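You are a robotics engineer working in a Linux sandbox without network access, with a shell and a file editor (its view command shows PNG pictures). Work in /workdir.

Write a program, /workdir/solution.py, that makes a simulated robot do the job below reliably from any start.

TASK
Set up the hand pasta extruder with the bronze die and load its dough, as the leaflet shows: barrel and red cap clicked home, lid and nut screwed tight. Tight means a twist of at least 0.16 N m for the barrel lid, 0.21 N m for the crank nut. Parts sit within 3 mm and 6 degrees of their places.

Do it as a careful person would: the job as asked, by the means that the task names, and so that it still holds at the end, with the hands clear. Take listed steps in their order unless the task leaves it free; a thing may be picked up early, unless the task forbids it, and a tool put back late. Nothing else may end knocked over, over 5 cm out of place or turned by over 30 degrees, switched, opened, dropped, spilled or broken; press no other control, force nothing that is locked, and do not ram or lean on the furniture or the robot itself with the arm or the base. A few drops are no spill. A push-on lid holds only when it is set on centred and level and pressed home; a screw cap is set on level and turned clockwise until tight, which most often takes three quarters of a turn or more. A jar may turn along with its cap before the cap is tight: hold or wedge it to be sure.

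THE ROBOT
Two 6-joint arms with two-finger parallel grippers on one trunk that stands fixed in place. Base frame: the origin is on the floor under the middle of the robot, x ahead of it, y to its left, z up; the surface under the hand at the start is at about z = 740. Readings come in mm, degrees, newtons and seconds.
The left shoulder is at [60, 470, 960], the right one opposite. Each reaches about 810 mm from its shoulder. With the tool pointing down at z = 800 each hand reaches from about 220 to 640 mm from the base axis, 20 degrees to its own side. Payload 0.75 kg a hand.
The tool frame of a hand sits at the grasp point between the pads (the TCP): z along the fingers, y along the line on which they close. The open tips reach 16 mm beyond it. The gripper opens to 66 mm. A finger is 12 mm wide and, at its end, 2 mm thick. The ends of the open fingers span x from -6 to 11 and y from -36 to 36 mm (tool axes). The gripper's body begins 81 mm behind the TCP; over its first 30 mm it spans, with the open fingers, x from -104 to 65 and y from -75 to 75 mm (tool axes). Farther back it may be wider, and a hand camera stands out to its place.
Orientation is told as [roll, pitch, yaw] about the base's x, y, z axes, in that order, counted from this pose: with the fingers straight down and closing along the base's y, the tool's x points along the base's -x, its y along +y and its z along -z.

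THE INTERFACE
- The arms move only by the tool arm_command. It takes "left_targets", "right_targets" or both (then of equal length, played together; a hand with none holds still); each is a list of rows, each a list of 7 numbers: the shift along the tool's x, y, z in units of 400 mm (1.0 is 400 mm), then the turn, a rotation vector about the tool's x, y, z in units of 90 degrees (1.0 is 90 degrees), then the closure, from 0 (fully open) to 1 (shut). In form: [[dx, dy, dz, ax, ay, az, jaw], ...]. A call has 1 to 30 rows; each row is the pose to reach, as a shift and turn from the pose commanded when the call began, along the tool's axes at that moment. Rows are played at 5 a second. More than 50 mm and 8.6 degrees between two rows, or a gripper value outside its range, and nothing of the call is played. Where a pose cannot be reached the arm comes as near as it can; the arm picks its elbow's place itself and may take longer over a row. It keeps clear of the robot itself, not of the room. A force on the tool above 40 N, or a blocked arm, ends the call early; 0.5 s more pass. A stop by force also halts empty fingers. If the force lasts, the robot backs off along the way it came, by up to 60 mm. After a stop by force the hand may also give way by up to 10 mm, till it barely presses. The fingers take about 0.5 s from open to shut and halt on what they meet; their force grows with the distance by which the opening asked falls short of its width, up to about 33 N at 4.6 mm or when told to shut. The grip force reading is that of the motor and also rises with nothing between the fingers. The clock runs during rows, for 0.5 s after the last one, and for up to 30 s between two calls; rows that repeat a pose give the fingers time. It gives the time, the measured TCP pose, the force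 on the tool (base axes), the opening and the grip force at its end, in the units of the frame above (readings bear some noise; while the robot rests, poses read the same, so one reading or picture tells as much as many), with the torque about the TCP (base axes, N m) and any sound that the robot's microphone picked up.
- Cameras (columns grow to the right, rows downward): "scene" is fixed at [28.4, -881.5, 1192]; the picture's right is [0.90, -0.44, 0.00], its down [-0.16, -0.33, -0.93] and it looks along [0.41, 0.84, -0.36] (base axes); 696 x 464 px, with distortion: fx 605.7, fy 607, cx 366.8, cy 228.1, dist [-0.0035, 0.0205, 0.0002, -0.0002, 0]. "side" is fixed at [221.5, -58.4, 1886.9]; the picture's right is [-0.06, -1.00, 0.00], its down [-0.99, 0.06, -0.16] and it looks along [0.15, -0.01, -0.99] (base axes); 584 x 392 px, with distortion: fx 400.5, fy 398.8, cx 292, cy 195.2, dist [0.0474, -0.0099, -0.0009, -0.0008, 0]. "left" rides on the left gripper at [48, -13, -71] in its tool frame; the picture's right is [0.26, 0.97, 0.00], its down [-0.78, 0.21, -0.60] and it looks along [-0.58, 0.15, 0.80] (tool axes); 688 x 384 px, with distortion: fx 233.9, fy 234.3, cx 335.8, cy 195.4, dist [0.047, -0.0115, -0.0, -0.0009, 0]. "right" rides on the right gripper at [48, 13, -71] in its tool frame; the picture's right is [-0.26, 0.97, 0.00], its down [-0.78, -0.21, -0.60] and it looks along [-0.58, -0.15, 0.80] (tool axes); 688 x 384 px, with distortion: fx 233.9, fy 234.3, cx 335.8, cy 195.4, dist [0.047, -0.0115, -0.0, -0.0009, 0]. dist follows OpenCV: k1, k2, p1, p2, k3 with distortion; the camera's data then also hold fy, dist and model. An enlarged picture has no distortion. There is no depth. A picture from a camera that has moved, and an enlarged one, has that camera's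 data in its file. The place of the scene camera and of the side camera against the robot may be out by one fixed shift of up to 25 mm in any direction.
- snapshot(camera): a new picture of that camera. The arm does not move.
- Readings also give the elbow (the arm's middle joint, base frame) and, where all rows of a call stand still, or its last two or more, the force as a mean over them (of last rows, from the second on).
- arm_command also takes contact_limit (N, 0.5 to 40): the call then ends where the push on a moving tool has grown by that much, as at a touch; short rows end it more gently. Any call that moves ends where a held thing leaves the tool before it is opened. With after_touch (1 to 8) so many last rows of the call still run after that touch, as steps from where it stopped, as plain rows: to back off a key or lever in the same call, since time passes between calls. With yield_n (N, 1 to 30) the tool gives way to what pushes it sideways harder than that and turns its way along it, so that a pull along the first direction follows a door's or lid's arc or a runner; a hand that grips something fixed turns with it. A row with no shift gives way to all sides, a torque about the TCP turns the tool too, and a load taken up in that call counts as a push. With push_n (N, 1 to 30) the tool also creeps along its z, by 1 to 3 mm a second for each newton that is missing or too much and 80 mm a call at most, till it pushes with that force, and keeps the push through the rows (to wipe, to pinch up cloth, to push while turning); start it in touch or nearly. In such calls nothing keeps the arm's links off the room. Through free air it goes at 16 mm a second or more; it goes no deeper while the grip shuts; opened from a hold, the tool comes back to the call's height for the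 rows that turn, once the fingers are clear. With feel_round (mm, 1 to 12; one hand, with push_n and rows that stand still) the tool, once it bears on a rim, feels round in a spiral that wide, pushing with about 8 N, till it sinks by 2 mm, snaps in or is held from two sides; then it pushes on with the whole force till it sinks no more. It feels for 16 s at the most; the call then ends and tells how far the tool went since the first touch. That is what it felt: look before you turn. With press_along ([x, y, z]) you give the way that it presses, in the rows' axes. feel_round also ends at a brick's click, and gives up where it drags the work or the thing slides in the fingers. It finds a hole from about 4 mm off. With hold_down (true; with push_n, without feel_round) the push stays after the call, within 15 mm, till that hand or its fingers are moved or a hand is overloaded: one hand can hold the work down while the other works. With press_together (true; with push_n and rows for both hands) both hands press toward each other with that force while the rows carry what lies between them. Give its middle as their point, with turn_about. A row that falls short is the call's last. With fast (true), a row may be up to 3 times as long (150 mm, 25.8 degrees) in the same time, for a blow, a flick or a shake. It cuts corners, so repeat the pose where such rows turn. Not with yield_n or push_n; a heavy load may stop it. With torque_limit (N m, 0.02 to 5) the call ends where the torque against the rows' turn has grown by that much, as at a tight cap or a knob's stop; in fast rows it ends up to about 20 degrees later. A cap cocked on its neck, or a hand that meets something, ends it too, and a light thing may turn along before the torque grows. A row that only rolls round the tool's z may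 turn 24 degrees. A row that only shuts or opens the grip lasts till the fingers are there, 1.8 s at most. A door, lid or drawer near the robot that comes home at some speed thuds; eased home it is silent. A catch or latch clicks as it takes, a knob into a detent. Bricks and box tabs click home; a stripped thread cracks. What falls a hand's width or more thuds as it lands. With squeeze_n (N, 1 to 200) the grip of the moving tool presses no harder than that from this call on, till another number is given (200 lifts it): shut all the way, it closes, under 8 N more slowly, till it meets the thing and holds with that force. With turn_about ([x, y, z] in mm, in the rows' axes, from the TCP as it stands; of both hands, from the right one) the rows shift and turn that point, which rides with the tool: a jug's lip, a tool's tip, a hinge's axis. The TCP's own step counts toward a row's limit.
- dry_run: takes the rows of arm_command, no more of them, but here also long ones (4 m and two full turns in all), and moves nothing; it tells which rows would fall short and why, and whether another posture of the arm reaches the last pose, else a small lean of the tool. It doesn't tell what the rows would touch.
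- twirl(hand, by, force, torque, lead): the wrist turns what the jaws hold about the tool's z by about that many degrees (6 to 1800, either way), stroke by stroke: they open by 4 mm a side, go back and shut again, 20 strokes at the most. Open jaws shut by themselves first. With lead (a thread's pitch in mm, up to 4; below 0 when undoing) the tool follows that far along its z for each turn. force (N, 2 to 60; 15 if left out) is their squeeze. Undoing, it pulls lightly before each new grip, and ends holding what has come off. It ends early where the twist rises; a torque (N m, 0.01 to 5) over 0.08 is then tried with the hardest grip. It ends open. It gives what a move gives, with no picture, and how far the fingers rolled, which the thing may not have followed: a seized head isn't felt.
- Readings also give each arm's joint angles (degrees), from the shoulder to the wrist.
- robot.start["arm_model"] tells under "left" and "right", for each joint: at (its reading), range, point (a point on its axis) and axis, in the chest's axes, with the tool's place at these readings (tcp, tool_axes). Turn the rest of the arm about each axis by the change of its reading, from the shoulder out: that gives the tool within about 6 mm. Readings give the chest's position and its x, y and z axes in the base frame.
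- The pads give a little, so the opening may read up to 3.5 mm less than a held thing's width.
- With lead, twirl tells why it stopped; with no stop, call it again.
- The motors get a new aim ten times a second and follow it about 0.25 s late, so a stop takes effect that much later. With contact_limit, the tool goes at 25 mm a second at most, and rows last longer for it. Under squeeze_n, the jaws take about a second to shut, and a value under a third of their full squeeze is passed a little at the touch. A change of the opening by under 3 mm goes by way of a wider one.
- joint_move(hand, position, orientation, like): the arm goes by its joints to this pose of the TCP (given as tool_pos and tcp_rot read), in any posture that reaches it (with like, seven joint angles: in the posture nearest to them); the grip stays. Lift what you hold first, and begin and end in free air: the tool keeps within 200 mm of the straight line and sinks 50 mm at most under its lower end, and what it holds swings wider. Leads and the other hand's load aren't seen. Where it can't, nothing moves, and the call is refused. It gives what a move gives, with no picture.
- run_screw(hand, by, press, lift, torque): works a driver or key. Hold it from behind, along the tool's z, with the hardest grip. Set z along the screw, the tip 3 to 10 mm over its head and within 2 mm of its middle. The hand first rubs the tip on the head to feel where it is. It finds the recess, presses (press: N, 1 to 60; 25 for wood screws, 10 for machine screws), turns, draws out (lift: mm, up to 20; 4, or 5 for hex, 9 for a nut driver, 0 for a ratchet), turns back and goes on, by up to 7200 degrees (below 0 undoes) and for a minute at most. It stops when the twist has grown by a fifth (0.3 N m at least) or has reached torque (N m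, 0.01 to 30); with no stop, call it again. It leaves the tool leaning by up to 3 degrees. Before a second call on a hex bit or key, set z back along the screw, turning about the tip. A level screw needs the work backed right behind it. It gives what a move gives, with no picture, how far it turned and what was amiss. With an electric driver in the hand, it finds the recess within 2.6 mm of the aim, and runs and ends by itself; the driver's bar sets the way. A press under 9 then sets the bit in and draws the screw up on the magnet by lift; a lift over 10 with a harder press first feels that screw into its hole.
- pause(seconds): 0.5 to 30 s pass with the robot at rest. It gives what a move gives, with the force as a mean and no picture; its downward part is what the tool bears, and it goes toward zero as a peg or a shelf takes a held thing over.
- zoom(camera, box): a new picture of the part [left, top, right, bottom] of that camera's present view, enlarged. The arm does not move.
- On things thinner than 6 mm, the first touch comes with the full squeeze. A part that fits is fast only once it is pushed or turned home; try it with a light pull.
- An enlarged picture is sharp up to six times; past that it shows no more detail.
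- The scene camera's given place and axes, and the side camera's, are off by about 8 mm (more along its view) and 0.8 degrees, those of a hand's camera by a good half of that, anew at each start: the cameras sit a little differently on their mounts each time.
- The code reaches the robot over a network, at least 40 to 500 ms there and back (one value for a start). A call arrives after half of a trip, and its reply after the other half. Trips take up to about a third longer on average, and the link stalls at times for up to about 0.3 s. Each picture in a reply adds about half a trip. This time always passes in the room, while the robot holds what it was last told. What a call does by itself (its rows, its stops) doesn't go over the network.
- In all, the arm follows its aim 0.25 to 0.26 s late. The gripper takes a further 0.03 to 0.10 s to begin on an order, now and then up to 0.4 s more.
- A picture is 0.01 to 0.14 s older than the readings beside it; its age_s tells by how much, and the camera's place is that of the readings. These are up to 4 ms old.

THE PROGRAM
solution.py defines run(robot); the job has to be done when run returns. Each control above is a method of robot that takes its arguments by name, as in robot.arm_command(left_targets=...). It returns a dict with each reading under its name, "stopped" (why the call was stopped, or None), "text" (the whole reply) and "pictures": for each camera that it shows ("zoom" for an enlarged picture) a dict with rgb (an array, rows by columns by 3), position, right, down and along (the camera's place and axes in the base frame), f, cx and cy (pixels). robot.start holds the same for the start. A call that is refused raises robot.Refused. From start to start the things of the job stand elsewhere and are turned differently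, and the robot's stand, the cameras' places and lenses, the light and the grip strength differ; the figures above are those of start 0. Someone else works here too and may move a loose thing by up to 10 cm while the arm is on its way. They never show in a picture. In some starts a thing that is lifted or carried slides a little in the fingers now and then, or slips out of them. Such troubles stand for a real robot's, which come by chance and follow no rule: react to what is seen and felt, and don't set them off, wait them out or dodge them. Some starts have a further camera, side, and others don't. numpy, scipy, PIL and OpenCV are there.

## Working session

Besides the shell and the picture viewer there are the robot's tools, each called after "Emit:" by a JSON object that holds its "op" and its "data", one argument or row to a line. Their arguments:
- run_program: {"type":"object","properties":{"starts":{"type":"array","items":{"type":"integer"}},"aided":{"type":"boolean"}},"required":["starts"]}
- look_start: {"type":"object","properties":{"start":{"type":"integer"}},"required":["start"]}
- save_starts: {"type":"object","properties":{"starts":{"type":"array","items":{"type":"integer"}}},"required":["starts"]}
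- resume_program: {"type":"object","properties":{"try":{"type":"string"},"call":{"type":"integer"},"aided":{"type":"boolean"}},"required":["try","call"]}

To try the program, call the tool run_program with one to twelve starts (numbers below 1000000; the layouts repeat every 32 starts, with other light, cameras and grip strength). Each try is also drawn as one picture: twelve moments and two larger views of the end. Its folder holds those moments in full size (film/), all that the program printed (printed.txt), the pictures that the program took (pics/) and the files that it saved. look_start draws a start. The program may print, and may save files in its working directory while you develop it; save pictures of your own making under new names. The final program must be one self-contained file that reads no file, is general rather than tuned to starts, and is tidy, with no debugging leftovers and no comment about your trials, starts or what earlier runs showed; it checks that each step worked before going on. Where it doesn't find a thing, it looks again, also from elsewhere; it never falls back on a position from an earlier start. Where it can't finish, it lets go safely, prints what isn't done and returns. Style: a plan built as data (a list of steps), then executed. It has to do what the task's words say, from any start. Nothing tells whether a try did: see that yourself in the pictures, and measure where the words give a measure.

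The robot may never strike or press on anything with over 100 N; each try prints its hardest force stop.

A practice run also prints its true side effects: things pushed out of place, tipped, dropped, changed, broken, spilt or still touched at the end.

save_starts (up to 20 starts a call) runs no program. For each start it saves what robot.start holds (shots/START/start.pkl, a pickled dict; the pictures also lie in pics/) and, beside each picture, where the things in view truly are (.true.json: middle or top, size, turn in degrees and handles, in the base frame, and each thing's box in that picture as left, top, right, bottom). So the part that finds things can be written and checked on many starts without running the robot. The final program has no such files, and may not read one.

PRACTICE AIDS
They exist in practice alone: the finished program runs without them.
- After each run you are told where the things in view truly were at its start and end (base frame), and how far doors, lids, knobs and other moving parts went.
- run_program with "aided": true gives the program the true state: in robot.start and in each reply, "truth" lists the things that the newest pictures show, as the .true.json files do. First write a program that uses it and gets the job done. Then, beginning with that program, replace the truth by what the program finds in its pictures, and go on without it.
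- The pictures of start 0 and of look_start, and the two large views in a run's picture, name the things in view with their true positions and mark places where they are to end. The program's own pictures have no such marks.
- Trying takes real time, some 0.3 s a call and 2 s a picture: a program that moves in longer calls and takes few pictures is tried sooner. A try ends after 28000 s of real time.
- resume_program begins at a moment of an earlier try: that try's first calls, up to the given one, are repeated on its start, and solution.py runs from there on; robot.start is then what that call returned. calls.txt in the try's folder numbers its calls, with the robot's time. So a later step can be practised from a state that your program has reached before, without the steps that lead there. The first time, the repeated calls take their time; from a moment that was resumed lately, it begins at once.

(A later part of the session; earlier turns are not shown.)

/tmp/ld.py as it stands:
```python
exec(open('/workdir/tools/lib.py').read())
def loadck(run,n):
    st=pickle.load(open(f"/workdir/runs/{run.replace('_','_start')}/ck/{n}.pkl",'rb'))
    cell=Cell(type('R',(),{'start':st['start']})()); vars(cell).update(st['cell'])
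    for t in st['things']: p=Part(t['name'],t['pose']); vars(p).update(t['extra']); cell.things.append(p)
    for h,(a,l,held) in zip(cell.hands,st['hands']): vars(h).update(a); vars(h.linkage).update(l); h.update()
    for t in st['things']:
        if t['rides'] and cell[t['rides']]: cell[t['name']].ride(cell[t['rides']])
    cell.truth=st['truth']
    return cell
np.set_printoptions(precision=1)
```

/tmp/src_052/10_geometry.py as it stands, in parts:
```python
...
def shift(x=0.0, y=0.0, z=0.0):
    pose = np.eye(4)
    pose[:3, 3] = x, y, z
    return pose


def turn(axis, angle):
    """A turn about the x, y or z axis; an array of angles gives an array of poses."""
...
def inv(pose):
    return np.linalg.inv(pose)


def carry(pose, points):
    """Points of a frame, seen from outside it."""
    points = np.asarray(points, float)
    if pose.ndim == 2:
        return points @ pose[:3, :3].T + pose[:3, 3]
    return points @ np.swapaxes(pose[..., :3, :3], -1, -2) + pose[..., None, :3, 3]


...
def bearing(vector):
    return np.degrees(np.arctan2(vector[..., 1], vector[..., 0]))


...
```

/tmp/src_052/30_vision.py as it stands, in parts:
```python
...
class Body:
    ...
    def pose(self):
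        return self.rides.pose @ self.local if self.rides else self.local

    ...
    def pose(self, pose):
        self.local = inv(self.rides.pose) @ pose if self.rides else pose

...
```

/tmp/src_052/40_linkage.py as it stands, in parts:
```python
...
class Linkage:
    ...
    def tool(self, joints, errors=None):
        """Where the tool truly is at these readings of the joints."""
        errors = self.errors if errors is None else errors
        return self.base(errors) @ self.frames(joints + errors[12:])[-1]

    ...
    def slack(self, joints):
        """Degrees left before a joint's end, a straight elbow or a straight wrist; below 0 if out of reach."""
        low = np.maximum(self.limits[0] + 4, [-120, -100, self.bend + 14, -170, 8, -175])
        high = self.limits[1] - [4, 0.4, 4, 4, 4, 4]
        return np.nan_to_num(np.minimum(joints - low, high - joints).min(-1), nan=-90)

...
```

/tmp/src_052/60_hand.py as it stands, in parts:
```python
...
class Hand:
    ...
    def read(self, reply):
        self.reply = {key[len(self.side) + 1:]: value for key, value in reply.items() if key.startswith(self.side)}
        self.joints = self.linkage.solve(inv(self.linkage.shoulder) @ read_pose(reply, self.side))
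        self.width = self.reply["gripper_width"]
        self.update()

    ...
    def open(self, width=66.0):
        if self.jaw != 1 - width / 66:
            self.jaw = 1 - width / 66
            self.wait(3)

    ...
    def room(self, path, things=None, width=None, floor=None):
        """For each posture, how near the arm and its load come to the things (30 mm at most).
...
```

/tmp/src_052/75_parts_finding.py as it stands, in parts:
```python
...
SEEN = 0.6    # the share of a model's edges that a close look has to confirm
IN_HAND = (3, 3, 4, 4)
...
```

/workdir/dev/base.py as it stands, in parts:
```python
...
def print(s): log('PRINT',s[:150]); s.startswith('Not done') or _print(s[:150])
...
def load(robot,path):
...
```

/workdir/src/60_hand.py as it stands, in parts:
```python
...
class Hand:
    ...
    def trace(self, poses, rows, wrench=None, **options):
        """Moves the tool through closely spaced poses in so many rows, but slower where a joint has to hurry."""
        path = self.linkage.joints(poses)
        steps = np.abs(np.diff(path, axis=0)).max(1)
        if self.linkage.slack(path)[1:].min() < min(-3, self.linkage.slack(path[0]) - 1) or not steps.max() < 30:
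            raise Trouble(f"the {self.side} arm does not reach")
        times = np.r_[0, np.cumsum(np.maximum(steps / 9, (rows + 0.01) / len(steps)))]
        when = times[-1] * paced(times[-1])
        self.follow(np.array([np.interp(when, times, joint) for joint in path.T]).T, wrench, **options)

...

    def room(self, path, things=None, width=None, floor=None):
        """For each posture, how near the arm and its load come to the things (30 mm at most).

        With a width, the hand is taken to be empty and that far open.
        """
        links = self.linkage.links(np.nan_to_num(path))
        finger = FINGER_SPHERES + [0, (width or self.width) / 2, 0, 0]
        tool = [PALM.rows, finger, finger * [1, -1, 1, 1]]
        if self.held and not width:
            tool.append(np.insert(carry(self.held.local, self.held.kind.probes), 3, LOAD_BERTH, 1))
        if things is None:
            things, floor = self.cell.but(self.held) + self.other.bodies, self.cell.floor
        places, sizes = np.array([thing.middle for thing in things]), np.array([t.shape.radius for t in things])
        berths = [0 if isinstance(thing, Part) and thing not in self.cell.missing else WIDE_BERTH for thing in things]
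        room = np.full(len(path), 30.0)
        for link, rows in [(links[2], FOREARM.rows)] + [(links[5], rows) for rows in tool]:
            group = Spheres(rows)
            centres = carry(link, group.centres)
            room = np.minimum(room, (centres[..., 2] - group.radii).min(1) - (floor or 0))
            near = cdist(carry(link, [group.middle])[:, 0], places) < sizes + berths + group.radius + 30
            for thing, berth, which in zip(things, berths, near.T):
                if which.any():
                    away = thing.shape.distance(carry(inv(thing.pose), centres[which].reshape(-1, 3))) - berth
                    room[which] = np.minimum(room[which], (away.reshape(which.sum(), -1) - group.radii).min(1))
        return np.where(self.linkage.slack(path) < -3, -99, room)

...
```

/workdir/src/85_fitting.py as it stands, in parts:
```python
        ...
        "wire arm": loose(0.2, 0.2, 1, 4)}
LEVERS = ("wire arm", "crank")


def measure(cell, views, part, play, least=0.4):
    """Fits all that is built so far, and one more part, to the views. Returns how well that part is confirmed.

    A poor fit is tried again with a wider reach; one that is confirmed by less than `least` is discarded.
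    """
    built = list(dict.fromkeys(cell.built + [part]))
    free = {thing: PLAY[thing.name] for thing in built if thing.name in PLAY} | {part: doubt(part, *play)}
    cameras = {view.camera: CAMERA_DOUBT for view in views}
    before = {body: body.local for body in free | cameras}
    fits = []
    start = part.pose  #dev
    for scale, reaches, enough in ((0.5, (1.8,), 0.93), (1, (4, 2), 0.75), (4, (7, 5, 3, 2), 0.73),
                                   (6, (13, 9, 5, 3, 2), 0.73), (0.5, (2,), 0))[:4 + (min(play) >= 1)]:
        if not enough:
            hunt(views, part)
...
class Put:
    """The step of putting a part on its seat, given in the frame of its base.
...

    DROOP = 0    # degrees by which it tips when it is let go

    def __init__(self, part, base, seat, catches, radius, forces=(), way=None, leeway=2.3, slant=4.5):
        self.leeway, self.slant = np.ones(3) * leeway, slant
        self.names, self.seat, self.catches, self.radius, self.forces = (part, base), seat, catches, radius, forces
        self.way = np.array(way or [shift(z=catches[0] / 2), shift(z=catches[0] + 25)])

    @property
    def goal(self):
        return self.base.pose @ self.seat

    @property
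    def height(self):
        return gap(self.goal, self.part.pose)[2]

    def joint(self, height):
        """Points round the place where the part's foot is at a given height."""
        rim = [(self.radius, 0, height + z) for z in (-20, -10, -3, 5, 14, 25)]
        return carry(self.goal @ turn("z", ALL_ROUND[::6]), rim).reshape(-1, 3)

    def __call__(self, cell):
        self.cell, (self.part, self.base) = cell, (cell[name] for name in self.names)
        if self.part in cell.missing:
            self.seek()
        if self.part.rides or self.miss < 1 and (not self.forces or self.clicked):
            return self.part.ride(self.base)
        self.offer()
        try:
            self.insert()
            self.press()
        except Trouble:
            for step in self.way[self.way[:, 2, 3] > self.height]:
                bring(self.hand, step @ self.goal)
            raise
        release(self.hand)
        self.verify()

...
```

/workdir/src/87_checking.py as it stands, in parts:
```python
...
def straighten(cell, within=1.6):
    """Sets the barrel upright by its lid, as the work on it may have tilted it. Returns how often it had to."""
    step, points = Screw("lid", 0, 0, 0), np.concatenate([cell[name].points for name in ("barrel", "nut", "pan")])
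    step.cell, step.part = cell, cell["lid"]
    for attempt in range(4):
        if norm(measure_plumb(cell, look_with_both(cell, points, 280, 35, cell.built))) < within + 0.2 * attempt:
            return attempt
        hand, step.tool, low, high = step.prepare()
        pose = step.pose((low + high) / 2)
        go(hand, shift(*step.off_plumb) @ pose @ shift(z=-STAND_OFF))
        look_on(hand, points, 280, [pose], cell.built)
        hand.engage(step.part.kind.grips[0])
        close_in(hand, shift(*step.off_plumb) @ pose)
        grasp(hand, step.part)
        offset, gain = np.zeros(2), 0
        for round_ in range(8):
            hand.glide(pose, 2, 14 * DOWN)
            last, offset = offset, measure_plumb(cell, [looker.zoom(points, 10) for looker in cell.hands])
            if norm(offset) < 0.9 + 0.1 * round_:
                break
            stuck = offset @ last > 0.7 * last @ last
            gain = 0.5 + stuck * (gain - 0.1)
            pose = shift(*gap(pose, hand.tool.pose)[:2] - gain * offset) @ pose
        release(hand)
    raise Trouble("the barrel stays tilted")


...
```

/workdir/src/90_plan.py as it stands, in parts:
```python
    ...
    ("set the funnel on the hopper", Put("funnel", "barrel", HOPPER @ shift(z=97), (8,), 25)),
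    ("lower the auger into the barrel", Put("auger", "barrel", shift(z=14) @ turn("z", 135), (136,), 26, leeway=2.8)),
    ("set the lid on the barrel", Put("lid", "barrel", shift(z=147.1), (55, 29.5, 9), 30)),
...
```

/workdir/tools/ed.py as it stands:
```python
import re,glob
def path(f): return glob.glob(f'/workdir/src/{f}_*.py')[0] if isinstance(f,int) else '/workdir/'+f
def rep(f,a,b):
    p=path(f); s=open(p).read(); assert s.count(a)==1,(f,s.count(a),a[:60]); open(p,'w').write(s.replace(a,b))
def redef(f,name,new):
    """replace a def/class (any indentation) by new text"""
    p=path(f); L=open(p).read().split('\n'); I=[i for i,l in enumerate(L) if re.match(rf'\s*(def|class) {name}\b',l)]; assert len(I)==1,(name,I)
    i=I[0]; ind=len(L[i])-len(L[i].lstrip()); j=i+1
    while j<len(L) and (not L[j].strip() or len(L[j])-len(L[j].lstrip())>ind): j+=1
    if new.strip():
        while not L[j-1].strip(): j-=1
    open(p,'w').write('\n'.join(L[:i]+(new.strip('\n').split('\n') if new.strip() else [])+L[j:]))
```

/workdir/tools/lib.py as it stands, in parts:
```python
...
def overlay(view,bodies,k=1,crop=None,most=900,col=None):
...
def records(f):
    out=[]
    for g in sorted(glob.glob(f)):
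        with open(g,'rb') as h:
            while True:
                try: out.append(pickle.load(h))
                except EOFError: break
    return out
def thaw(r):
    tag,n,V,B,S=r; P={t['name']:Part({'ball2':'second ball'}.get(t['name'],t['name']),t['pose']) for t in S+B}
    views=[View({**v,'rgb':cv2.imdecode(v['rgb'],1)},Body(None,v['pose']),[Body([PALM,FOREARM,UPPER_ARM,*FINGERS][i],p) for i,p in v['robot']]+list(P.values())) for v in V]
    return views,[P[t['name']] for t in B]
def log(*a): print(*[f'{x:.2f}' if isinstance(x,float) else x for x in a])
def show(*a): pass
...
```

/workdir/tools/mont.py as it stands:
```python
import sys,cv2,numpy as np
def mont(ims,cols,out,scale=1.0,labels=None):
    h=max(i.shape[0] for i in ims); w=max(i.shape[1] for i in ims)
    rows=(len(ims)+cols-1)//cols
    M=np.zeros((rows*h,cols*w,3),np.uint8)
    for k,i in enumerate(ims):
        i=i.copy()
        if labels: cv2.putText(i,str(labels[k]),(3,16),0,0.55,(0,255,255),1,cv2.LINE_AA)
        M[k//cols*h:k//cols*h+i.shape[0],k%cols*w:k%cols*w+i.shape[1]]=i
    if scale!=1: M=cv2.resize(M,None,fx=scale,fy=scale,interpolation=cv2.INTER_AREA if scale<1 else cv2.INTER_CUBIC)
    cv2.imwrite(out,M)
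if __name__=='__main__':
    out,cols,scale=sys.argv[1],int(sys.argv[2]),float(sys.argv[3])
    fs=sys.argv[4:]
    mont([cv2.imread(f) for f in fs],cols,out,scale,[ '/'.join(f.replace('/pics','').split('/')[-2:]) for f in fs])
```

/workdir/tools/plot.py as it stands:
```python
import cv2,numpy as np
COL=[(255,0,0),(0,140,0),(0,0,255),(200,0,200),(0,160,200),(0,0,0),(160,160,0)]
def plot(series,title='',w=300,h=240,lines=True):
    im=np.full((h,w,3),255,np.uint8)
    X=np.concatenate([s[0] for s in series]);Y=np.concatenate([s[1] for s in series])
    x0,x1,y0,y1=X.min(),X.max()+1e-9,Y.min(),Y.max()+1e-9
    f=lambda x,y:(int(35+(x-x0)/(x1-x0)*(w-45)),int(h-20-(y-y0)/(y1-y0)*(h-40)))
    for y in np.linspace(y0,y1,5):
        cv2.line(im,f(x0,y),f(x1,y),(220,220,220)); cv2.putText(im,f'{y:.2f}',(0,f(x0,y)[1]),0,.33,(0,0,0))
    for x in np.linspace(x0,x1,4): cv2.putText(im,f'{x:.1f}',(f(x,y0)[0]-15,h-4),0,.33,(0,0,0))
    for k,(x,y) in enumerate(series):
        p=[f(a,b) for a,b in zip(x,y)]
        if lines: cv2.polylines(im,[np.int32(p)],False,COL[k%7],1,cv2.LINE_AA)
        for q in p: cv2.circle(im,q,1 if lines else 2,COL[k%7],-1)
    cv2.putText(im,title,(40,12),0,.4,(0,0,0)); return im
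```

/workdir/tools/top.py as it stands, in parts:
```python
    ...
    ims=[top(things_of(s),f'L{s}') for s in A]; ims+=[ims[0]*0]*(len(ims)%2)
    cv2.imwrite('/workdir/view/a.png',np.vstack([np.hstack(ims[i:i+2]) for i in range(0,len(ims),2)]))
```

```bash
cd /workdir; export OMP_NUM_THREADS=1; grep -n "^ 542" runs/052_start29/log.txt | cut -c1-500; grep -E "^ *54[0-2]\b" runs/052_start29/calls.txt | cut -c1-300; ls runs/052_start29/ck runs/052_start29/pics | tr '\n' ' ' | cut -c1-600; cat > /tmp/a.py <<'E'
exec(open('/tmp/ld.py').read())
M=records('/workdir/runs/052_start29/moves.pkl')
k=[i for i,m in enumerate(M) if m[8]=='nut' and m[-1]=='lower'][0]
for m in M[k-3:k+1]: print(m[0],m[1],len(m[2]),m[3],m[7],m[-2:])
m=M[k]
cell=loadck('052_29',471); h=cell.hands[1]
print(m[2])
P=np.linspace(m[1],m[2][-1],21)
print(cell['stand'].pose[:3,3], cell['crank'].pose[:3,3], bearing(cell['crank'].pose[:,0]))
for q in P: print(h.linkage.tool(q)[:3,3], [(t.name,round(float(h.room([q],[t],27)[0]))) for t in cell.things if h.room([q],[t],27)[0]<30])
E
python3 /tmp/a.py; grep -n "def loose" -A8 src/*.py; grep -n "def doubt" -A8 src/*.py; grep -n "^def fit" -A62 src/30_vision.py
```

```text
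320: 542 1284.5 192.1 TEXT arm_command right joints allow a turn about the tool's z of: [300.0, -40.0] | heard: pop, thud, thud
540 1276.8 s zoom
541 1279.3 s arm_command
542 1284.5 s arm_command
runs/052_start29/ck: 107.pkl 1156.pkl 160.pkl 188.pkl 215.pkl 242.pkl 274.pkl 295.pkl 328.pkl 357.pkl 439.pkl 471.pkl 72.pkl  runs/052_start29/pics: 000_left.json 000_left.png 000_right.json 000_right.png 000_scene.json 000_scene.png 000_side.json 000_side.png 006_zoom.json 006_zoom.png 009_zoom.json 009_zoom.png 011_zoom.json 011_zoom.png 014_zoom.json 014_zoom.png 016_zoom.json 016_zoom.png 019_zoom.json 019_zoom.png 021_zoom.json 021_zoom.png 024_zoom.json 024_zoom.png 026_zoom.json 026_zoom.png 029_zoom.json 029_zoom.png 031_zoom.json 031_zoom.png 034_zoom.json 034_zoom.png 037_zoom.json 0
right [ 46.2  38.2  41.1   8.1  70.9 -17.6] 5 5 [ 45.8  42.2  29.9   8.4  79.8 -15.4] ('glide', 'bring')
right [ 45.8  42.2  29.9   8.4  79.8 -15.4] 6 12 [ 45.9  37.7  42.1   8.5  70.5 -16.7] ('glide', 'bring')
right [ 45.9  37.7  42.1   8.5  70.5 -16.7] 6 6 [ 46.1  45.3  21.5   7.9  84.7 -14.7] ('glide', 'bring')
right [ 46.1  45.2  21.8   7.7  84.4 -14.6] 6 17 [  28.5   23.5  114.9   36.6   54.5 -133.3] ('go', 'lower')
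[[  33.2   29.3   90.2   28.8   62.4 -101.7]
 [  32.    27.9   96.4   30.7   60.4 -109.6]
 [  30.8   26.4  102.6   32.6   58.4 -117.6]
 [  29.7   25.   108.8   34.6   56.4 -125.5]
 [  28.9   24.   113.    35.8   55.  -130.8]
 [  28.5   23.5  115.    36.5   54.4 -133.4]]
[468.7  -2.3 740. ] [467.3  -2.9 987.2] 131.95451727852813
[ 474.3   -3.5 1071.2] [('stand', -99), ('wall', -99), ('leaflet', -99), ('die', -99), ('first ball', -99), ('second ball', -99), ('cap', -99), ('board', -99), ('block', -99), ('steel die', -99), ('wire arm', -99), ('funnel', -99), ('nut', -99), ('pusher', -99), ('barrel', -99), ('lid', -99), ('crank', -99), ('auger', -99), ('pan', -99)]
[ 475.7   -8.5 1055.9] [('crank', 29), ('auger', 20)]
[ 476.3  -14.5 1040.5] [('crank', 13), ('auger', 4)]
[ 475.9  -21.3 1025.1] [('lid', 22), ('crank', 0), ('auger', -1)]
[ 474.5  -28.9 1009.8] [('barrel', 24), ('lid', 11), ('crank', 3), ('auger', 5)]
[472.2 -37.2 994.5] [('funnel', 26), ('barrel', 12), ('lid', 5), ('crank', 14), ('auger', 14)]
[468.9 -46.2 979.5] [('funnel', 11), ('barrel', 11), ('lid', 7), ('crank', 26), ('auger', 13)]
[464.6 -55.8 964.6] [('funnel', 0), ('barrel', 20), ('lid', 16), ('auger', 23)]
[459.3 -66.1 950. ] [('funnel', -5), ('barrel', 10), ('lid', 25), ('crank', 30)]
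[453.  -76.9 935.8] [('funnel', -8), ('barrel', 2), ('crank', 28), ('auger', 23)]
[445.7 -88.2 921.9] [('funnel', -8), ('barrel', -5), ('crank', 17), ('auger', 22)]
[ 437.4 -100.   908.5] [('funnel', -9), ('barrel', 2), ('auger', 29)]
[ 428.2 -112.2  895.5] [('funnel', 3), ('barrel', 14)]
[ 417.9 -124.7  883. ] [('funnel', 16), ('barrel', 17)]
[ 406.7 -137.5  871.1] [('funnel', 24)]
[ 394.5 -150.6  859.7] [('funnel', 30)]
[ 381.3 -163.9  849. ] []
[ 367.2 -177.3  838.9] []
[ 352.2 -190.9  829.4] []
[ 336.3 -204.5  820.7] []
[ 319.4 -218.2  812.8] []
src/30_vision.py:171:def loose(across, up=None, tip=0.01, spin=0.01):
src/30_vision.py-172-    """The covariance of a pose that may be off by so many mm and degrees."""
src/30_vision.py-173-    return np.diag(np.square([across, across, across if up is None else up, tip, tip, spin], dtype=float))
src/30_vision.py-174-
src/30_vision.py-175-
src/30_vision.py-176-def fit(pairs, free, reaches=(6, 3, 1.5, 0.8), most=260):
src/30_vision.py-177-    """Moves the free bodies until their models' edges lie on those in the pictures.
src/30_vision.py-178-
src/30_vision.py-179-    `pairs` lists (view, body); `free` maps each body or camera that may move to the covariance of
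--
src/60_hand.py:377:    def loose_parts(self, near):
src/60_hand.py-378-        """The other parts of the extruder that still lie about, the nearest to a part first."""
src/60_hand.py-379-        parts = [thing for thing in self.things if thing.kind.grips and not thing.rides and thing.name != near.name]
src/60_hand.py-380-        return sorted(parts, key=lambda part: norm(part.middle - near.middle) - part.shape.radius)
src/60_hand.py-381-
src/60_hand.py-382-    def but(self, *left_out):
src/60_hand.py-383-        """All that is in the way, apart from the arms and the given things."""
src/60_hand.py-384-        return [thing for thing in self.things + self.missing if thing not in left_out] + TRUNK
src/60_hand.py-385-
src/75_parts_finding.py:11:def doubt(part, across, up, tip, spin):
src/75_parts_finding.py-12-    """The covariance of a part's pose; a round part is kept from turning about its axis."""
src/75_parts_finding.py-13-    covariance = loose(across, up, tip, spin)
src/75_parts_finding.py-14-    if not part.kind.period:
src/75_parts_finding.py-15-        axis = part.pose[:3, 2]
src/75_parts_finding.py-16-        keep = np.eye(3) - 0.999 * (np.eye(3) if part.kind is KINDS["ball"] else np.outer(axis, axis))
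src/75_parts_finding.py-17-        covariance[3:, 3:] = keep @ covariance[3:, 3:] @ keep
src/75_parts_finding.py-18-    return covariance
src/75_parts_finding.py-19-
176:def fit(pairs, free, reaches=(6, 3, 1.5, 0.8), most=260):
177-    """Moves the free bodies until their models' edges lie on those in the pictures.
178-
179-    `pairs` lists (view, body); `free` maps each body or camera that may move to the covariance of
180-    its present pose. Returns the covariance of each new pose.
181-    """
182-    bodies = list(free)
183-    slots = {body: slice(6 * k, 6 * k + 6) for k, body in enumerate(bodies)}
184-    starts = {body: body.local for body in bodies}
185-    prior = np.zeros((6 * len(bodies),) * 2)
186-    for body in bodies:
187-        prior[slots[body], slots[body]] = inv(free[body])
188-    matrix = prior
189-    for reach in reaches:
190-        outlines = [line for line in (Outline(view, body, most) for view, body in pairs) if len(line.rows) > 3]
191-        for line in outlines:
192-            line.search(reach)
193-        for spread in reach * np.array([0.55, 0.45, 0.35, 0.25]):
194-            matrix = prior.copy()
195-            pull = prior @ np.concatenate([gap(b.pose, b.pose @ inv(b.local) @ starts[b]) for b in bodies])
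196-            for line in outlines:
197-                off, weight = line.misfit(spread)
198-                rows = np.zeros((len(off), len(prior)))
199-                for sign, chain in ((1, line.body.chain()), (-1, line.view.camera.chain())):
200-                    for body in chain:
201-                        if body in slots:
202-                            rows[:, slots[body]] += sign * line.slopes(body.pose[:3, 3])
203-                noise = np.hypot(0.4, max(0.12, 0.5 * spread) * line.scale)
204-                weight = weight * min(1, 40 / len(off)) / noise ** 2
205-                matrix += rows.T @ (rows * weight[:, None])
206-                pull += rows.T @ (off * weight)
207-            step = np.linalg.solve(matrix, pull)
208-            for body in bodies:
209-                body.pose = nudged(body.pose, step[slots[body]])
210-    spread = inv(matrix)
211-    return {body: spread[slots[body], slots[body]] for body in bodies}
```

```bash
cd /workdir; tools/f 052_26 "click the barrel" zzz | head -75
```

```text
300 STEP click the barrel into the ring
300 fetch barrel 11.80 [315.4 271.8] 5.95 None 
302 sight barrel [-0.6 -0.4 -0.2 0. 0.2 0.3] 0.84 5 1
302 take barrel right tilt 60.00 moved [-0.2 -0.5 -0.2 0. 0.2 0.3]
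307 sight barrel [ 0.7 -0.2 1. 0.1 -0.3 -0.8] 0.87 5 1
311 sight barrel [-0.7 -0.2 1.5 0.5 -1.2 0.1] 0.82 5 1
313 set down [ 0.3 2.1 4.7 0.7 -0.3 0.1]
315 fetch barrel inf 12.61 [299.3 200. ] 0.00 115.00 
320 sight barrel [-0.7 0.4 0.1 0.3 -0.3 -1.4] 0.80 5 1
320 take barrel left tilt 65.00 moved [-2.9 0.2 -0.3 0.3 -0.3 -1.4]
325 sight barrel [-0.6 -0.2 -0.1 -0.3 -0.3 0.2] 0.88 5 1
328 sight barrel [-0.1 -0.2 -0.7 -0.1 0.1 -1. ] 0.92 5 1
330 set down [ 0.2 -1.5 -0.2 -0.4 0. -0.3]
333 pivot 115.00 [2.4 0.3 6. ] 49.50 1.20
336 sight barrel [ -1.9 10.4 0.3 0.7 1.4 -17. ] 0.80 5 1
337 TROUBLE the left arm does not reach @ offer>go>travel>way_to left w48.8 
340 STEP set the funnel on the hopper
340 fetch funnel 1.15 
341 TROUBLE no clear way for the left arm @ offer>fetch>take>go>travel>way_to left w48.8 
344 fetch funnel 1.30 
348 sight funnel [-3.5 1.6 -0.4 -0. 0. 0. ] 0.18 1 1
362 sight funnel [-4. -5.2 2.2 -1.5 -0.3 10.8] 0.28 1 1
364 sight funnel [ 1.5 0.8 0.3 -0.1 -0.6 -0. ] 0.94 1 1
368 sight funnel [ 0.2 -0.9 0. -0.1 -0.1 -0. ] 0.95 16 2
368 sight funnel [ 0. -0. -0. 0. -0. -0.] 0.95 13 2
368 fetch funnel 1.88 
370 sight funnel [-0.3 0.7 0.3 0. 0.1 0. ] 0.93 1 1
370 take funnel left tilt 25.00 moved [-0.2 0.7 0.3 0. 0.1 0. ]
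374 sight funnel [ 1.3 -0.7 -0.1 -0.5 -0.3 -0. ] 0.83 1 1
378 sight funnel [-0.1 0. 0. 0. 0. -0. ] 0.88 1 1
382 peck 8 -1.02 [-0.5 1.1 -0. 0.2 -0. -0.2] offset [0. 0.]
384 down [-0.6 2. -1.2 -0. 0.3 0.3]
385 TEXT arm_command  | heard: thud
388 sight funnel [ 3.4 -4.4 -27.9 -5.4 -1.5 0.1] 0.24 13 2
388 sight funnel [ 1. -1.5 -0.6 -2.9 -1.4 0.1] 0.33 13 2
388 sight funnel [ 0.1 -1.5 0.4 -1. -4.3 0.4] 0.31 13 2
388 VERIFY funnel [0. 0. 0. 0. 0. 0.] 0.00 0.29 
392 sight funnel [ 0.9 0.1 -8.4 -2.4 -2.5 0. ] 0.27 13 2
392 sight funnel [ 0.7 -0.4 0.2 -2.1 -2.6 0. ] 0.31 13 2
392 sight funnel [ 0.7 -0.3 -0.1 -1.1 -1.3 0. ] 0.30 13 2
392 VERIFY funnel [0. 0. 0. 0. 0. 0.] 0.00 0.30 
393 TROUBLE the funnel is not on its seat @ verify
397 sight funnel [ 1.2 -4.6 8.8 -3.4 -0. 0.1] 0.36 4 2
397 sight funnel [ 0.3 -1.1 -0.3 0.1 2.1 -0.1] 0.41 13 2
397 sight funnel [ 0. -0.4 -0.2 0.7 2.5 -0.1] 0.41 13 2
401 sight funnel [-1.1 -1.1 1.4 -2. 3.5 0.1] 0.18 4 2
416 sight funnel [ 0.7 -0.9 -0.5 0.1 -0.3 0. ] 0.96 1 1
420 sight funnel [-0.2 0.6 -0.2 -0.1 -0. -0. ] 0.96 16 2
420 sight funnel [-0. -0. -0. -0. -0. -0.] 0.97 13 2
420 fetch funnel 6.33 [60. 0. 30.]
422 sight funnel [-0.5 -0.3 0.8 -0.2 0.1 -0. ] 0.93 1 1
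422 take funnel left tilt 60.00 moved [-0.4 -0.1 0.7 -0.2 0.1 -0. ]
426 sight funnel [ 0.2 -0. -0.1 -0. 0.1 -0. ] 0.97 1 1
429 sight funnel [ 0.1 0. -0.1 -0. -0.1 -0. ] 0.96 1 1
433 peck 8 -1.23 [-0.2 -0.3 -0. 0.1 0.3 -0. ] offset [0. 0.]
435 down [-0.3 -0.8 -0.8 0. 0.2 0.1]
436 TEXT arm_command  | heard: thud
439 sight funnel [ 3. -1.2 -19.8 -2.5 -4.7 -0. ] 0.23 13 2
439 sight funnel [ 1.4 -1.5 -1. 1.3 5. 0.5] 0.29 13 2
439 sight funnel [-0. 0.6 -9.3 0.7 0.3 -0. ] 0.31 13 2
439 VERIFY funnel [0. 0. 0. 0. 0. 0.] 0.00 0.32 
443 sight funnel [ 0.1 -1. -9.4 1.7 -0.4 -0. ] 0.35 13 2
443 sight funnel [-0.2 -1.3 0.4 3.8 1.9 0.1] 0.38 13 2
443 VERIFY funnel [-0.3 -2.9 -9. 4.8 2.1 -0. ] 4.40 0.40 
444 TROUBLE the funnel is not on its seat @ verify
448 sight funnel [ 0.5 5.6 13.9 -1.8 -1.5 -0.1] 0.27 4 2
452 sight funnel [ 3.2 1. 17.8 -6.7 -6.3 -0.2] 0.27 4 2
465 sight funnel [-0.3 -0.6 0.2 0.1 0.3 -0. ] 0.96 1 1
469 sight funnel [ 0. 0.1 0.2 -0. 0.2 -0. ] 0.93 16 2
469 sight funnel [-0. 0. 0. 0. 0. -0.] 0.93 13 2
469 fetch funnel 11.13 11.95 [60. 0. 30.]
472 sight funnel [-0.3 -0.1 0.3 -0.3 0. 0. ] 0.93 1 1
472 take funnel left tilt 60.00 moved [-0.3 0.1 0.3 -0.3 0. 0. ]
476 sight funnel [ 0.3 0.2 0.2 -0.1 -0. 0. ] 0.96 1 1
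479 sight funnel [ 0.1 0. -0.1 -0. -0. 0. ] 0.96 1 1
```

```bash
cd /workdir; grep -h "VERIFY auger" runs/05[12]_*/log.txt | sed 's/  */ /g' | cut -d' ' -f5-14 | head -22; grep -n '"auger"\|"lid"\|"pusher"\|"barrel"\|"funnel"\|"crank"' -A3 src/50_parts.py | cut -c1-170 | head -50; for s in 20 21 22 23 24 25 28; do echo == $s; grep "VERIFY pusher\|plumb\|VERIFY funnel" runs/052_start$s/log.txt | tail -4 | sed 's/  */ /g' | cut -c1-120; done; ls runs/052_start22; tail -30 runs/052_start22/printed.txt | cut -c1-200
```

```text
VERIFY auger [-0.6 -0.9 0.2 -0. 0.8 0.3] 0.38 0.89
VERIFY auger [-0.4 0.2 -0.9 -0.5 0.5 6.2] 0.36 0.90
VERIFY auger [-1.6 -0.6 -0.4 -0.4 1.3 7.1] 0.63 0.89
VERIFY auger [ 1.2 -0.3 0.2 0. -0.2 0.8] 0.44
VERIFY auger [-0. 0.4 -0.2 0.2 -0.6 2.9] 0.17 0.86
VERIFY auger [-0.5 -1.5 -0. 0.2 -0.1 -0.6] 0.56 0.89
VERIFY auger [ 0.9 -0.4 -0.9 0.3 0.2 1. ]
VERIFY auger [-1.7 0.7 0.3 -0.1 0.7 -2.3] 0.65 0.89
VERIFY auger [0.9 1. 0.3 0.4 0. 3.3] 0.50 0.86
VERIFY auger [-0.6 0.1 -0. -0.1 0.6 5.3] 0.22 0.89
VERIFY auger [ 0.4 -1.2 0.1 0. 0.2 -0. ]
VERIFY auger [-1.1 0.2 0.4 -0.4 0.4 3.4] 0.42 0.90
VERIFY auger [-0.9 -0.5 0.1 -0. 0.1 1.2] 0.36 0.85
VERIFY auger [-1.1 -0.2 0.3 -0.4 0. 2.1] 0.42 0.88
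VERIFY auger [-0.4 -0.5 0.1 0.4 -0.1 -4.6] 0.21 0.92
VERIFY auger [ 0.1 1.5 -0.6 0.1 -0.4 4.5] 0.56
VERIFY auger [ 0. 1.3 0.3 -0.1 0.2 -4.6] 0.48
VERIFY auger [-0.9 0.3 -0.3 -0.1 0.9 -1.6] 0.36 0.88
VERIFY auger [-0.9 -0.1 -0.6 0.1 0.6 -4.2] 0.40 0.77
93:    "barrel": Kind("pale", [
94-        Lathe([(20.2, 0), (24, 0), (24.9, 0.9), (24.9, 15.2), (31.1, 15.2), (31.1, 20.3), (25, 20.3), (25, 150),
95-               (20.2, 150)]),
96-        Lathe([(0, 27), (20.8, 27), (20.8, 105), (17.3, 105), (17.3, 30), (0, 30)], HOPPER),
--
100:    "funnel": Kind("pale", [
101-        Lathe([(21.6, 0.4), (24.6, 0.4), (24.6, 8), (29.6, 36), (26.4, 36), (17.4, 8), (21.6, 8)], crease=60)], 0,
102-        Grip((0, 0, 34), 57, past=10), Grip((0, 0, 4), 49.5, past=4, cost=6)),
103:    "auger": Kind("plain", [
104-        tube(0, 7, 0, 155.1), box((-4.7, 4.7), (-4.7, 4.7), (155.1, 175.6)), peg(2.7, 175.6, 188.8, 1),
105-        Flight(19.2, 4.3, 125.8, 24, 0, 2), box((-18, 18), (-2, 2), (0, 4)), box((-2, 2), (-18, 18), (0, 4))], 90,
106-        Grip((0, 0, 148), 14)),
107:    "lid": Kind("pale", [
108-        Lathe([(26, 0.5), (29.5, 0.5), (29.5, 17.6), (11.9, 17.8), (11.9, 29.7), (7.7, 29.7), (7.7, 13), (26, 13)])], 0,
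109-        Grip((0, 0, 10), 59, past=8, low=3)),
110:    "crank": Kind("plain", [
111-        tube(0, 10.9, 0, 21.6), box((8, 95.2), (-6.4, 6.4), (16, 21.7)),
112-        Lathe([(0, 21.7), (9.4, 21.7), (10.9, 23.7), (10.9, 61.7), (6.9, 65.7), (0, 65.7)], HANDLE)], 360,
113-        Grip((85.8, 0, 42), 21.8)),
--
121:    "pusher": Kind("pale", [
122-        Lathe([(0, 0), (14.6, 0), (16.1, 1.5), (16.1, 5.6), (0, 5.6)]), tube(0, 16.1, 40.5, 44.7),
123-        box((-15.5, 15.5), (-1.5, 1.5), (5.6, 40.5)), box((-1.5, 1.5), (-15.5, 15.5), (5.6, 40.5)),
124-        box((-6, 6), (-8, 8), (44.7, 54)), tube(14.4, 20.7, -5.9, 5.9, shift(z=72) @ turn("y", 90))], 180,
--
134:LOOSE = ["pan", "die", "first ball", "second ball", "cap", "board", "block", "steel die", "wire arm", "funnel", "nut",
135:         "pusher", "barrel", "lid", "crank", "auger"]
136-
137-
138-class Part(Body):
== 20
 982 2482.7 306.4 VERIFY pusher [ 0.7 -0.8 -0.2 -0.2 0.1 -1. ] 0.51 0.75 
1010 2577.4 316.7 plumb [-1.6 0.6] 
1015 2577.4 321.9 VERIFY funnel [ 0.6 0.2 -0.1 -0.1 0.2 0. ] 0.30 0.77 
1018 2577.4 325.1 VERIFY pusher [ 1.2 -0.4 -0.4 -0.2 -0.8 -1.1] 0.57 0.77 
== 21
 997 2516.0 330.6 VERIFY pusher [ 1.2 0.5 0.9 -0.3 -0.1 0.3] 0.66 0.83 
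1010 2557.9 337.5 plumb [-1.9 0.8] 
1015 2557.9 342.0 VERIFY funnel [ 0.5 -0.1 -0.2 -0.2 0. -0. ] 0.24 0.91 
1018 2557.9 344.9 VERIFY pusher [ 0.1 1.1 0.6 0.2 -0.3 -1.1] 0.52 0.81 
== 22
 797 2151.0 266.0 VERIFY pusher [ 0.3 -0.7 -0.3 -0.1 -0.7 -0.1] 0.36 0.79 
 811 2200.5 274.6 plumb [-0.8 0.7] 
 816 2200.5 280.4 VERIFY funnel [ 0.4 0.3 -0.1 -0.1 0.1 -0. ] 0.25 0.88 
 819 2200.5 284.2 VERIFY pusher [-0.2 -0.8 -0.5 -0.3 -0.2 -0.4] 0.42 0.77 
== 23
 878 2171.0 291.6 VERIFY pusher [-0.2 -0.6 -0.5 -0.1 -0.4 -0.8] 0.38 0.91 
 892 2214.8 300.0 plumb [-0.2 0.7] 
 897 2214.8 305.7 VERIFY funnel [ 0.1 0.1 0.7 -0.1 0.5 0. ] 0.33 0.89 
 900 2214.8 309.4 VERIFY pusher [-0.8 -0.8 0.1 0.3 0.5 -1.2] 0.52 0.77 
== 24
 893 2259.0 313.4 VERIFY pusher [-1. -0.5 0.5 0.4 0.6 0.6] 0.48 0.77 
 907 2301.2 321.4 plumb [0.1 0.2] 
 912 2301.2 326.4 VERIFY funnel [-0.6 0. 0.4 0.6 0.1 -0. ] 0.30 0.87 
 915 2301.2 330.1 VERIFY pusher [-1.2 -0.4 0.5 -0. 0.5 -0.4] 0.54 0.85 
== 25
 834 2153.5 260.7 VERIFY pusher [-1.5 -0.1 1.9 0.1 -0.2 -0.5] 0.83 0.80 
 847 2194.0 268.0 plumb [0.5 0.5] 
 852 2194.0 272.9 VERIFY funnel [ 0.8 -0.5 -0.3 0.3 -0.1 -0. ] 0.45 0.91 
 855 2194.0 276.4 VERIFY pusher [ 0.2 -0.4 1.3 0.2 -0.6 -0.4] 0.39 0.78 
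== 28
 847 2097.8 221.5 VERIFY pusher [ 1.7 0.4 -1.1 0.1 -1.3 -0. ] 0.81 0.74 
 860 2142.1 229.2 plumb [-0.6 -0.1] 
 865 2142.1 234.2 VERIFY funnel [-0.9 -0.1 0.7 0.4 -0. -0. ] 0.50 0.88 
 868 2142.1 237.8 VERIFY pusher [-0.6 0.6 0. -0.1 0.3 0.1] 0.38 0.78 
calls.txt
ck
film
film.png
log.txt
moves.pkl
o
pics
printed.txt
solution.py
trace.txt
views.pkl
The extruder is set up and loaded.
```

```bash
cd /workdir; export OMP_NUM_THREADS=1; cat > /tmp/a.py <<'E'
exec(open('/workdir/tools/lib.py').read())
for s in (20,21,22,23,24,25,27,28):
    out=[]
    for n in sorted(int(os.path.basename(f)[:-4]) for f in glob.glob(f'runs/052_start{s}/ck/*.pkl')):
        st=pickle.load(open(f'runs/052_start{s}/ck/{n}.pkl','rb')); T={t['name']:t for t in st['things']}
        if 'barrel' in T and T['barrel']['rides']:
            b=inv(T['stand']['pose'])@T['barrel']['pose']; out.append(round(float(bearing(b[:,0]))+90,1))
    a=inv(T['barrel']['pose'])@T['auger']['pose']
    print(s,'stand',T['stand']['pose'][:2,3],round(float(bearing(T['stand']['pose'][:,0])),1),out,'tip',carry(a,(0,0,188)), 'pusher',carry(T['pusher']['pose'],(0,0,46)))
E
python3 /tmp/a.py; cat dev/base.py | head -70; cat dev/full.py
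```

```text
20 stand [517.45  50.82] -0.0 [-0.4, -0.5, -0.1, -0.1, -1.3, -1.3, -1.2, -0.7, -0.7, 0.8, 1.7, 0.9, 1.1, 1.3, 1.3] tip [ -2.05  -2.09 200.82] pusher [519.46 -14.34 949.26]
21 stand [517.88 -45.11] 1.0 [0.2, 0.2, 0.2, 0.5, -2.1, -2.0, -1.9, -2.4, -2.4, -1.5, -0.3, 0.3, -2.1, -0.5, -0.5] tip [ -2.24  -0.77 202.03] pusher [ 517.69 -108.53  950.6 ]
22 stand [469.89 -55.12] -0.6 [1.1, 1.0, 0.9, 0.5, -1.6, -1.2, -4.7, -5.4, -5.4, -1.8, -1.1, -1.5, -1.5, -1.2, -1.2] tip [ -2.28  -0.13 201.19] pusher [ 466.59 -121.21  948.82]
23 stand [516.16 -49.43] -0.1 [-0.3, -0.1, -0.2, -0.2, -0.8, -2.6, -0.8, -1.4, -1.4, -1.5, -1.4, -1.4, -1.0, -0.9, -0.9] tip [ -1.59   1.   202.21] pusher [ 514.22 -115.02  949.44]
24 stand [474.88  55.84] 0.5 [1.4, 1.3, 1.4, 1.4, -1.2, -1.1, -1.1, -0.6, -0.6, -1.0, -0.7, -0.8, -1.3, 0.2, 0.2] tip [ -0.65  -0.48 200.72] pusher [475.51  -8.92 949.82]
25 stand [474.3    2.63] 0.3 [0.5, 1.3, 1.2, 1.4, -0.7, -1.1, -1.2, -0.7, -0.7, -0.6, -0.3, -1.5, 0.2, -0.3, -0.3] tip [ -0.92  -0.22 201.91] pusher [474.82 -62.11 950.97]
27 stand [520.07 -48.62] 0.0 [-0.3, -0.1, 0.1, 0.5, -1.1, -0.6, -0.2, -0.7, -0.7, -4.4] tip [-46.69  35.64 188.97] pusher [616.24 203.44 788.58]
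28 stand [514.84   4.88] 0.7 [-0.3, 0.2, 0.2, 0.1, -0.8, -0.7, 5.1, 3.4, 3.4, -0.6, -0.4, -0.3, -0.4, 0.4, 0.4] tip [ -0.95   0.03 201.72] pusher [515.6  -59.4  949.06]
# development harness: log, checkpoints, overlays
import pickle, time, os, sys, traceback, re
cv2.setNumThreads(1)
np.set_printoptions(suppress=True, linewidth=220, precision=1)
class Dev: robot=None; n=0; pic=0
_print=print
def print(s): log('PRINT',s[:150]); s.startswith('Not done') or _print(s[:150])
def log(*a):
    r=Dev.robot
    with open('log.txt','a') as f: _print(f'{r.count:4d} {r.clock:6.1f} {time.process_time():5.1f}',*[f'{x:.2f}' if isinstance(x,float) else x for x in a],file=f)
class Proxy:
    def __init__(s,robot): s._r=robot; s.start=robot.start; s.Refused=robot.Refused; s.count=0; s.clock=0.; s.truth={}; s.note(robot.start); Dev.robot=s
    def note(s,r):
        for t in r.get('truth') or []:
            n=t['name']
            if n=='firm dough ball':
                b=[k for k in(n,n+'2') if k in s.truth]; d=[norm(np.subtract(s.truth[k]['centre'],t['centre'])) for k in b]
                n=n if not b else n+'2' if len(b)==1 and d[0]>10 else b[int(np.argmin(d))]
            s.truth[n]=t
    def __getattr__(s,name):
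        def f(**kw):
            s.count+=1; r=getattr(s._r,name)(**kw); s.clock=r.get('clock',s.clock); s.note(r); s.last=r
            if 'left_gripper_width' in r and name!='zoom':
                with open('trace.txt','a') as f: _print(s.count,name,[k[0]+str(len(v)) if 'targets' in k else f'{k}={v}' for k,v in kw.items() if k not in('position','orientation','like')],*[f"{h[0]} {r[h+'_gripper_width']} {r[h+'_grasp_force']}N {r[h+'_contact_force']}" for h in('left','right')],'<'.join(f.name for f in traceback.extract_stack()[-3:-9:-1]),file=f)
            x=[l for l in r['text'].splitlines() if not re.match(r'(left_|right_|chest|clock|truth)',l) and l.strip()]
            k=re.sub(r'[-\d.]+','',' '.join(x))
            if name not in('zoom','snapshot') and (r.get('stopped') or k not in TEXTS or re.search('sound|hear|click|thud|crack',k)): TEXTS.add(k); log('TEXT',name,' | '.join(x)[:400])
            return r
        return f
TEXTS=set()
TN={'small floured pan':'pan','swing wire arm':'wire arm','bronze rigatoni die':'die','hopper funnel':'funnel','feed auger':'auger','extruder crank':'crank','firm dough ball':'ball','firm dough ball2':'ball','loop pusher':'pusher','post cap':'cap','extruder barrel':'barrel','barrel lid':'lid','crank nut':'nut','steel spaghetti die':'steel die','extruder stand':'stand','dough board':'board','drying block':'block'}
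def true(name):
    t=[t for k,t in Dev.robot.truth.items() if TN.get(k)==name]
    return ' '.join(f"TRUE{x['centre']} yaw {x['yaw']} tilt {x['tilt']} z {x['foot_top_z']}" for x in t)
def truepose(t):
    n=TN[t['name']]; s=KINDS[n].shape; R=turn('z',t['yaw']+(90 if n=='stand' else 0))
    if n=='crank' and t['tilt']>45: R=R@turn('x',90)
    T=shift(*t['centre'])@R@shift(*-s.middle)
    T[2,3]=max(740,t['foot_top_z'][0])+(11 if n=='crank' else 0)
    return T
def overlay(view,bodies,k=1,most=900):
    im=cv2.resize(np.ascontiguousarray(view.rgb[:,:,::-1]),None,fx=k,fy=k,interpolation=cv2.INTER_CUBIC)
    for i,b in enumerate(bodies):
        o=Outline(view,b,most)
        if len(o.rows)<1: continue
        o.project()
        for p in (o.pixels+.5)*k-.5: cv2.circle(im,tuple(int(x) for x in np.round(p*16)),14,[(0,255,0),(255,0,255),(0,255,255),(255,255,0),(0,0,255)][i%5],-1,cv2.LINE_AA,4)
    return im
def show(tag,views,bodies):
    Dev.pic+=1; os.makedirs('o',exist_ok=True)
    cv2.imwrite(f'o/{Dev.robot.count:04d}_{tag.replace(" ","")}.jpg',np.hstack([overlay(v,bodies)[:382,:688] for v in views]),[1,88])
    record('views',(tag,Dev.robot.count,[{**viewdata(v),'rgb':cv2.imencode('.jpg',v.rgb,[1,97,cv2.IMWRITE_JPEG_SAMPLING_FACTOR,cv2.IMWRITE_JPEG_SAMPLING_FACTOR_444])[1]} for v in views],[freeze(b) for b in bodies],[freeze(b) for b in views[0].screens if isinstance(b,Part)]))
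def record(name,x):
    with open(name+'.pkl','ab') as f: pickle.dump(x,f)
def freeze(b): return dict(name=b.name,kind=[k for k,v in KINDS.items() if v is b.kind][0],pose=b.pose,rides=b.rides and b.rides.name,extra={k:v for k,v in vars(b).items() if k not in('name','kind','shape','local','rides','grip')})
def save(cell,tag):
    os.makedirs('ck',exist_ok=True)
    st=dict(start={**cell.robot.start,'pictures':{h:{**cell.robot.start['pictures'][h],'rgb':np.zeros((384,688,0))} for h in('left','right')}},count=cell.robot.count,truth=cell.robot.truth,things=[freeze(b) for b in cell.things],cell={k:v for k,v in vars(cell).items() if k not in('robot','things','hands','missing','views')},
      hands=[({k:getattr(h,k) for k in('aim','jaw','trim','trim_doubt','joints','width')},vars(h.linkage),h.held and (h.held.name,h.held.kind.grips.index(h.grip))) for h in cell.hands])
    pickle.dump(st,open(f'ck/{cell.robot.count}.pkl','wb')); log('CHECKPOINT',tag)
def load(robot,path):
    st=pickle.load(open(path,'rb')); now=robot.start; robot.start=st['start']; robot.count=st['count']; robot.truth={**st['truth'],**robot.truth}
    cell=Cell(robot); vars(cell).update(st['cell'])
    for t in st['things']: p=Part({'ball':'first ball','ball2':'second ball'}.get(t['name'],t['name']),t['pose']); vars(p).update(t['extra']); cell.things.append(p)
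    for h,(a,l,held) in zip(cell.hands,st['hands']):
        vars(h).update(a); vars(h.linkage).update(l); h.update()
        if held: h.held=cell[held[0]]; h.grip=h.held.kind.grips[held[1]]; h.held.ride(h.tool)
        if now and 'left_tool_pos' in now: h.read(now)
    for t in st['things']:
        if t['rides'] and cell[t['rides']]: cell[t['name']].ride(cell[t['rides']])
def experiment(robot): job(robot)
```

```bash
cd /workdir; export OMP_NUM_THREADS=1; cat > /tmp/e.py <<'E'
exec(open('tools/ed.py').read())
rep(85,'''    built = list(dict.fromkeys(cell.built + [part]))
''','''    built, auger = list(dict.fromkeys(cell.built + [part])), cell["auger"]
    if cell["lid"] in cell.built:    # the lid keeps the auger close to the barrel's axis
        auger.local = AUGER_SEAT @ turn("z", bearing(auger.local[:, 0]))
''')
rep(85,'''LEVERS = ("wire arm", "crank")
''','''LEVERS = ("wire arm", "crank")
AUGER_SEAT = shift(z=14)
''')
rep(90,'''Put("auger", "barrel", shift(z=14) @ turn("z", 135)''','''Put("auger", "barrel", AUGER_SEAT @ turn("z", 135)''')
rep(85,'''        if self.part.rides or self.miss < 1 and (not self.forces or self.clicked):''','''        if self.part.rides is self.base or self.miss < 1 and (not self.forces or self.clicked):''')
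rep(60,'''        return np.where(self.linkage.slack(path) < -3, -99, room)''','''        return np.where(self.linkage.slack(path) < self.least_slack, -99, room)''')
rep(60,'''    def room(self, path, things=None, width=None, floor=None):''','''    @property
    def least_slack(self):
        """The slack under which a posture is out of reach. The present one never is."""
        return min(-3, self.linkage.slack(self.joints) - 1)

    def room(self, path, things=None, width=None, floor=None):''')
rep(60,'''.min() < min(-3, self.linkage.slack(path[0]) - 1) or''','''.min() < self.least_slack or''')
rep(87,'''gain = 0.5 + stuck * (gain - 0.1)''','''gain = min(0.5 + stuck * (gain - 0.1), 1.3)''')
E
python3 /tmp/e.py
cat > /tmp/rp.py <<'E'
exec(open('/tmp/ld.py').read())
run,ck,a,b,name=sys.argv[1],int(sys.argv[2]),int(sys.argv[3]),int(sys.argv[4]),sys.argv[5]
cell=loadck(run,ck); T=[]
for r in records(f'/workdir/runs/{run.replace("_","_start")}/views.pkl'):
    if a<=r[1]<=b and r[0]=='m'+name:
        views,B=thaw(r); part=cell[name]
        for v in views: v.screens=[s for s in v.screens if not isinstance(s,Part)]+cell.things
        if name=='barrel': measure(cell,views,part,(0.15,0.3,2,1))
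        else: part.pose=B[0].pose; measure(cell,views,part,IN_HAND,SEEN)
        old={p.name:p for p in B}
        print(r[1],'tip',carry(cell['auger'].local,(0,0,188)),'world',carry(cell['auger'].pose,(0,0,188))-cell['stand'].pose[:3,3],'old',carry(old['auger'].pose,(0,0,188))-cell['stand'].pose[:3,3],'crank',cell['crank'].local[:3,3], bearing(cell['crank'].pose[:,0]))
        if str(r[1]) in sys.argv[6:]: T.append(np.hstack([overlay(v,[part,cell['barrel'],cell['lid'],cell['crank'],cell['auger']])[:382,:688] for v in views]))
cv2.imwrite('/workdir/view/a.png',np.vstack(T))
E
sed -i 's/^def log(\*a): print/def brief(*a): return ""\ndef log(*a): print/' tools/lib.py; python3 /tmp/rp.py 052_29 471 487 536 nut 487 535 | grep -v measure
```

```text
487 tip [  0.9  -1.1 201.6] world [ -0.6   0.4 279.1] old [ -1.5  -2.9 278.4] crank [  0.    0.2 155.9] 131.08992510660346
490 tip [ -0.1  -0.1 201.9] world [  1.7   0.7 279.4] old [  0.9  -2.5 278.4] crank [  0.1   0.3 155.5] 132.29495124471558
493 tip [ -1.1  -1.1 201.8] world [  0.5   1.7 279.4] old [  2.2  -2.1 278.1] crank [ -0.9  -0.  155.5] 132.22747088730503
496 tip [ -0.5  -0.6 202. ] world [  1.6   1.1 279.5] old [  2.9  -2.  278.1] crank [ -0.4  -0.2 155.4] 132.16472018992275
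499 tip [ -0.8  -1.1 201.8] world [  0.8   1.6 279.4] old [  3.8  -2.4 278.1] crank [ -0.8   0.1 155.6] 132.22582930955716
502 tip [ -0.5  -0.6 201.9] world [  1.4   1.3 279.5] old [  3.1  -2.5 278.1] crank [ -0.2   0.5 155.3] 132.8106158724438
505 tip [ -0.5  -1.3 201.8] world [  0.4   1.5 279.4] old [  4.5  -1.5 278. ] crank [ -0.7   0.2 155.4] 132.4490516133245
508 tip [  0.1  -1.2 201.9] world [  0.4   1.  279.5] old [  5.1  -1.  277.9] crank [ -0.3   0.6 155.2] 132.7340883497019
511 tip [ -0.3  -1.3 201.8] world [ -0.8   1.6 279.4] old [  5.5  -0.8 278. ] crank [ -0.6   0.6 155.4] 131.32993011505775
514 tip [  0.5  -1.9 201.9] world [ -0.2   0.3 279.6] old [  6.3  -0.5 278. ] crank [ -0.3   0.4 155.1] 132.6366671234977
517 tip [ -0.2  -1.  202. ] world [ -1.2   1.8 279.6] old [  5.6   0.4 278.2] crank [ -0.4   0.5 155.4] 131.32031056142495
520 tip [ -0.2  -1.  202. ] world [ -0.   -0.3 279.7] old [  6.6  -0.1 278.2] crank [ -0.1   0.3 155.3] 133.13160874543328
523 tip [  1.3  -0.4 202.1] world [  1.4  -1.  279.8] old [  6.1  -0.1 278.3] crank [  0.8   0.1 154.8] 131.94895794024708
526 tip [  1.1  -0.6 202. ] world [  0.2   0.1 279.8] old [  5.8  -0.1 278.3] crank [  0.6   0.6 155. ] 133.0425214521361
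529 tip [ -0.8  -0.8 202.1] world [ -2.    1.  279.9] old [  4.2   0.5 278.5] crank [ -0.5   0.9 155.3] 131.34329394124188
532 tip [  0.5  -1.7 202. ] world [ -1.    0.3 279.8] old [  5.7  -0.  278.5] crank [ -0.3   0.2 155.5] 133.75455260753887
535 tip [ -1.2  -1.  201.9] world [ -0.4   1.2 279.7] old [  5.2  -0.5 278.5] crank [ -0.6   0.6 155.4] 131.61066497843564
```

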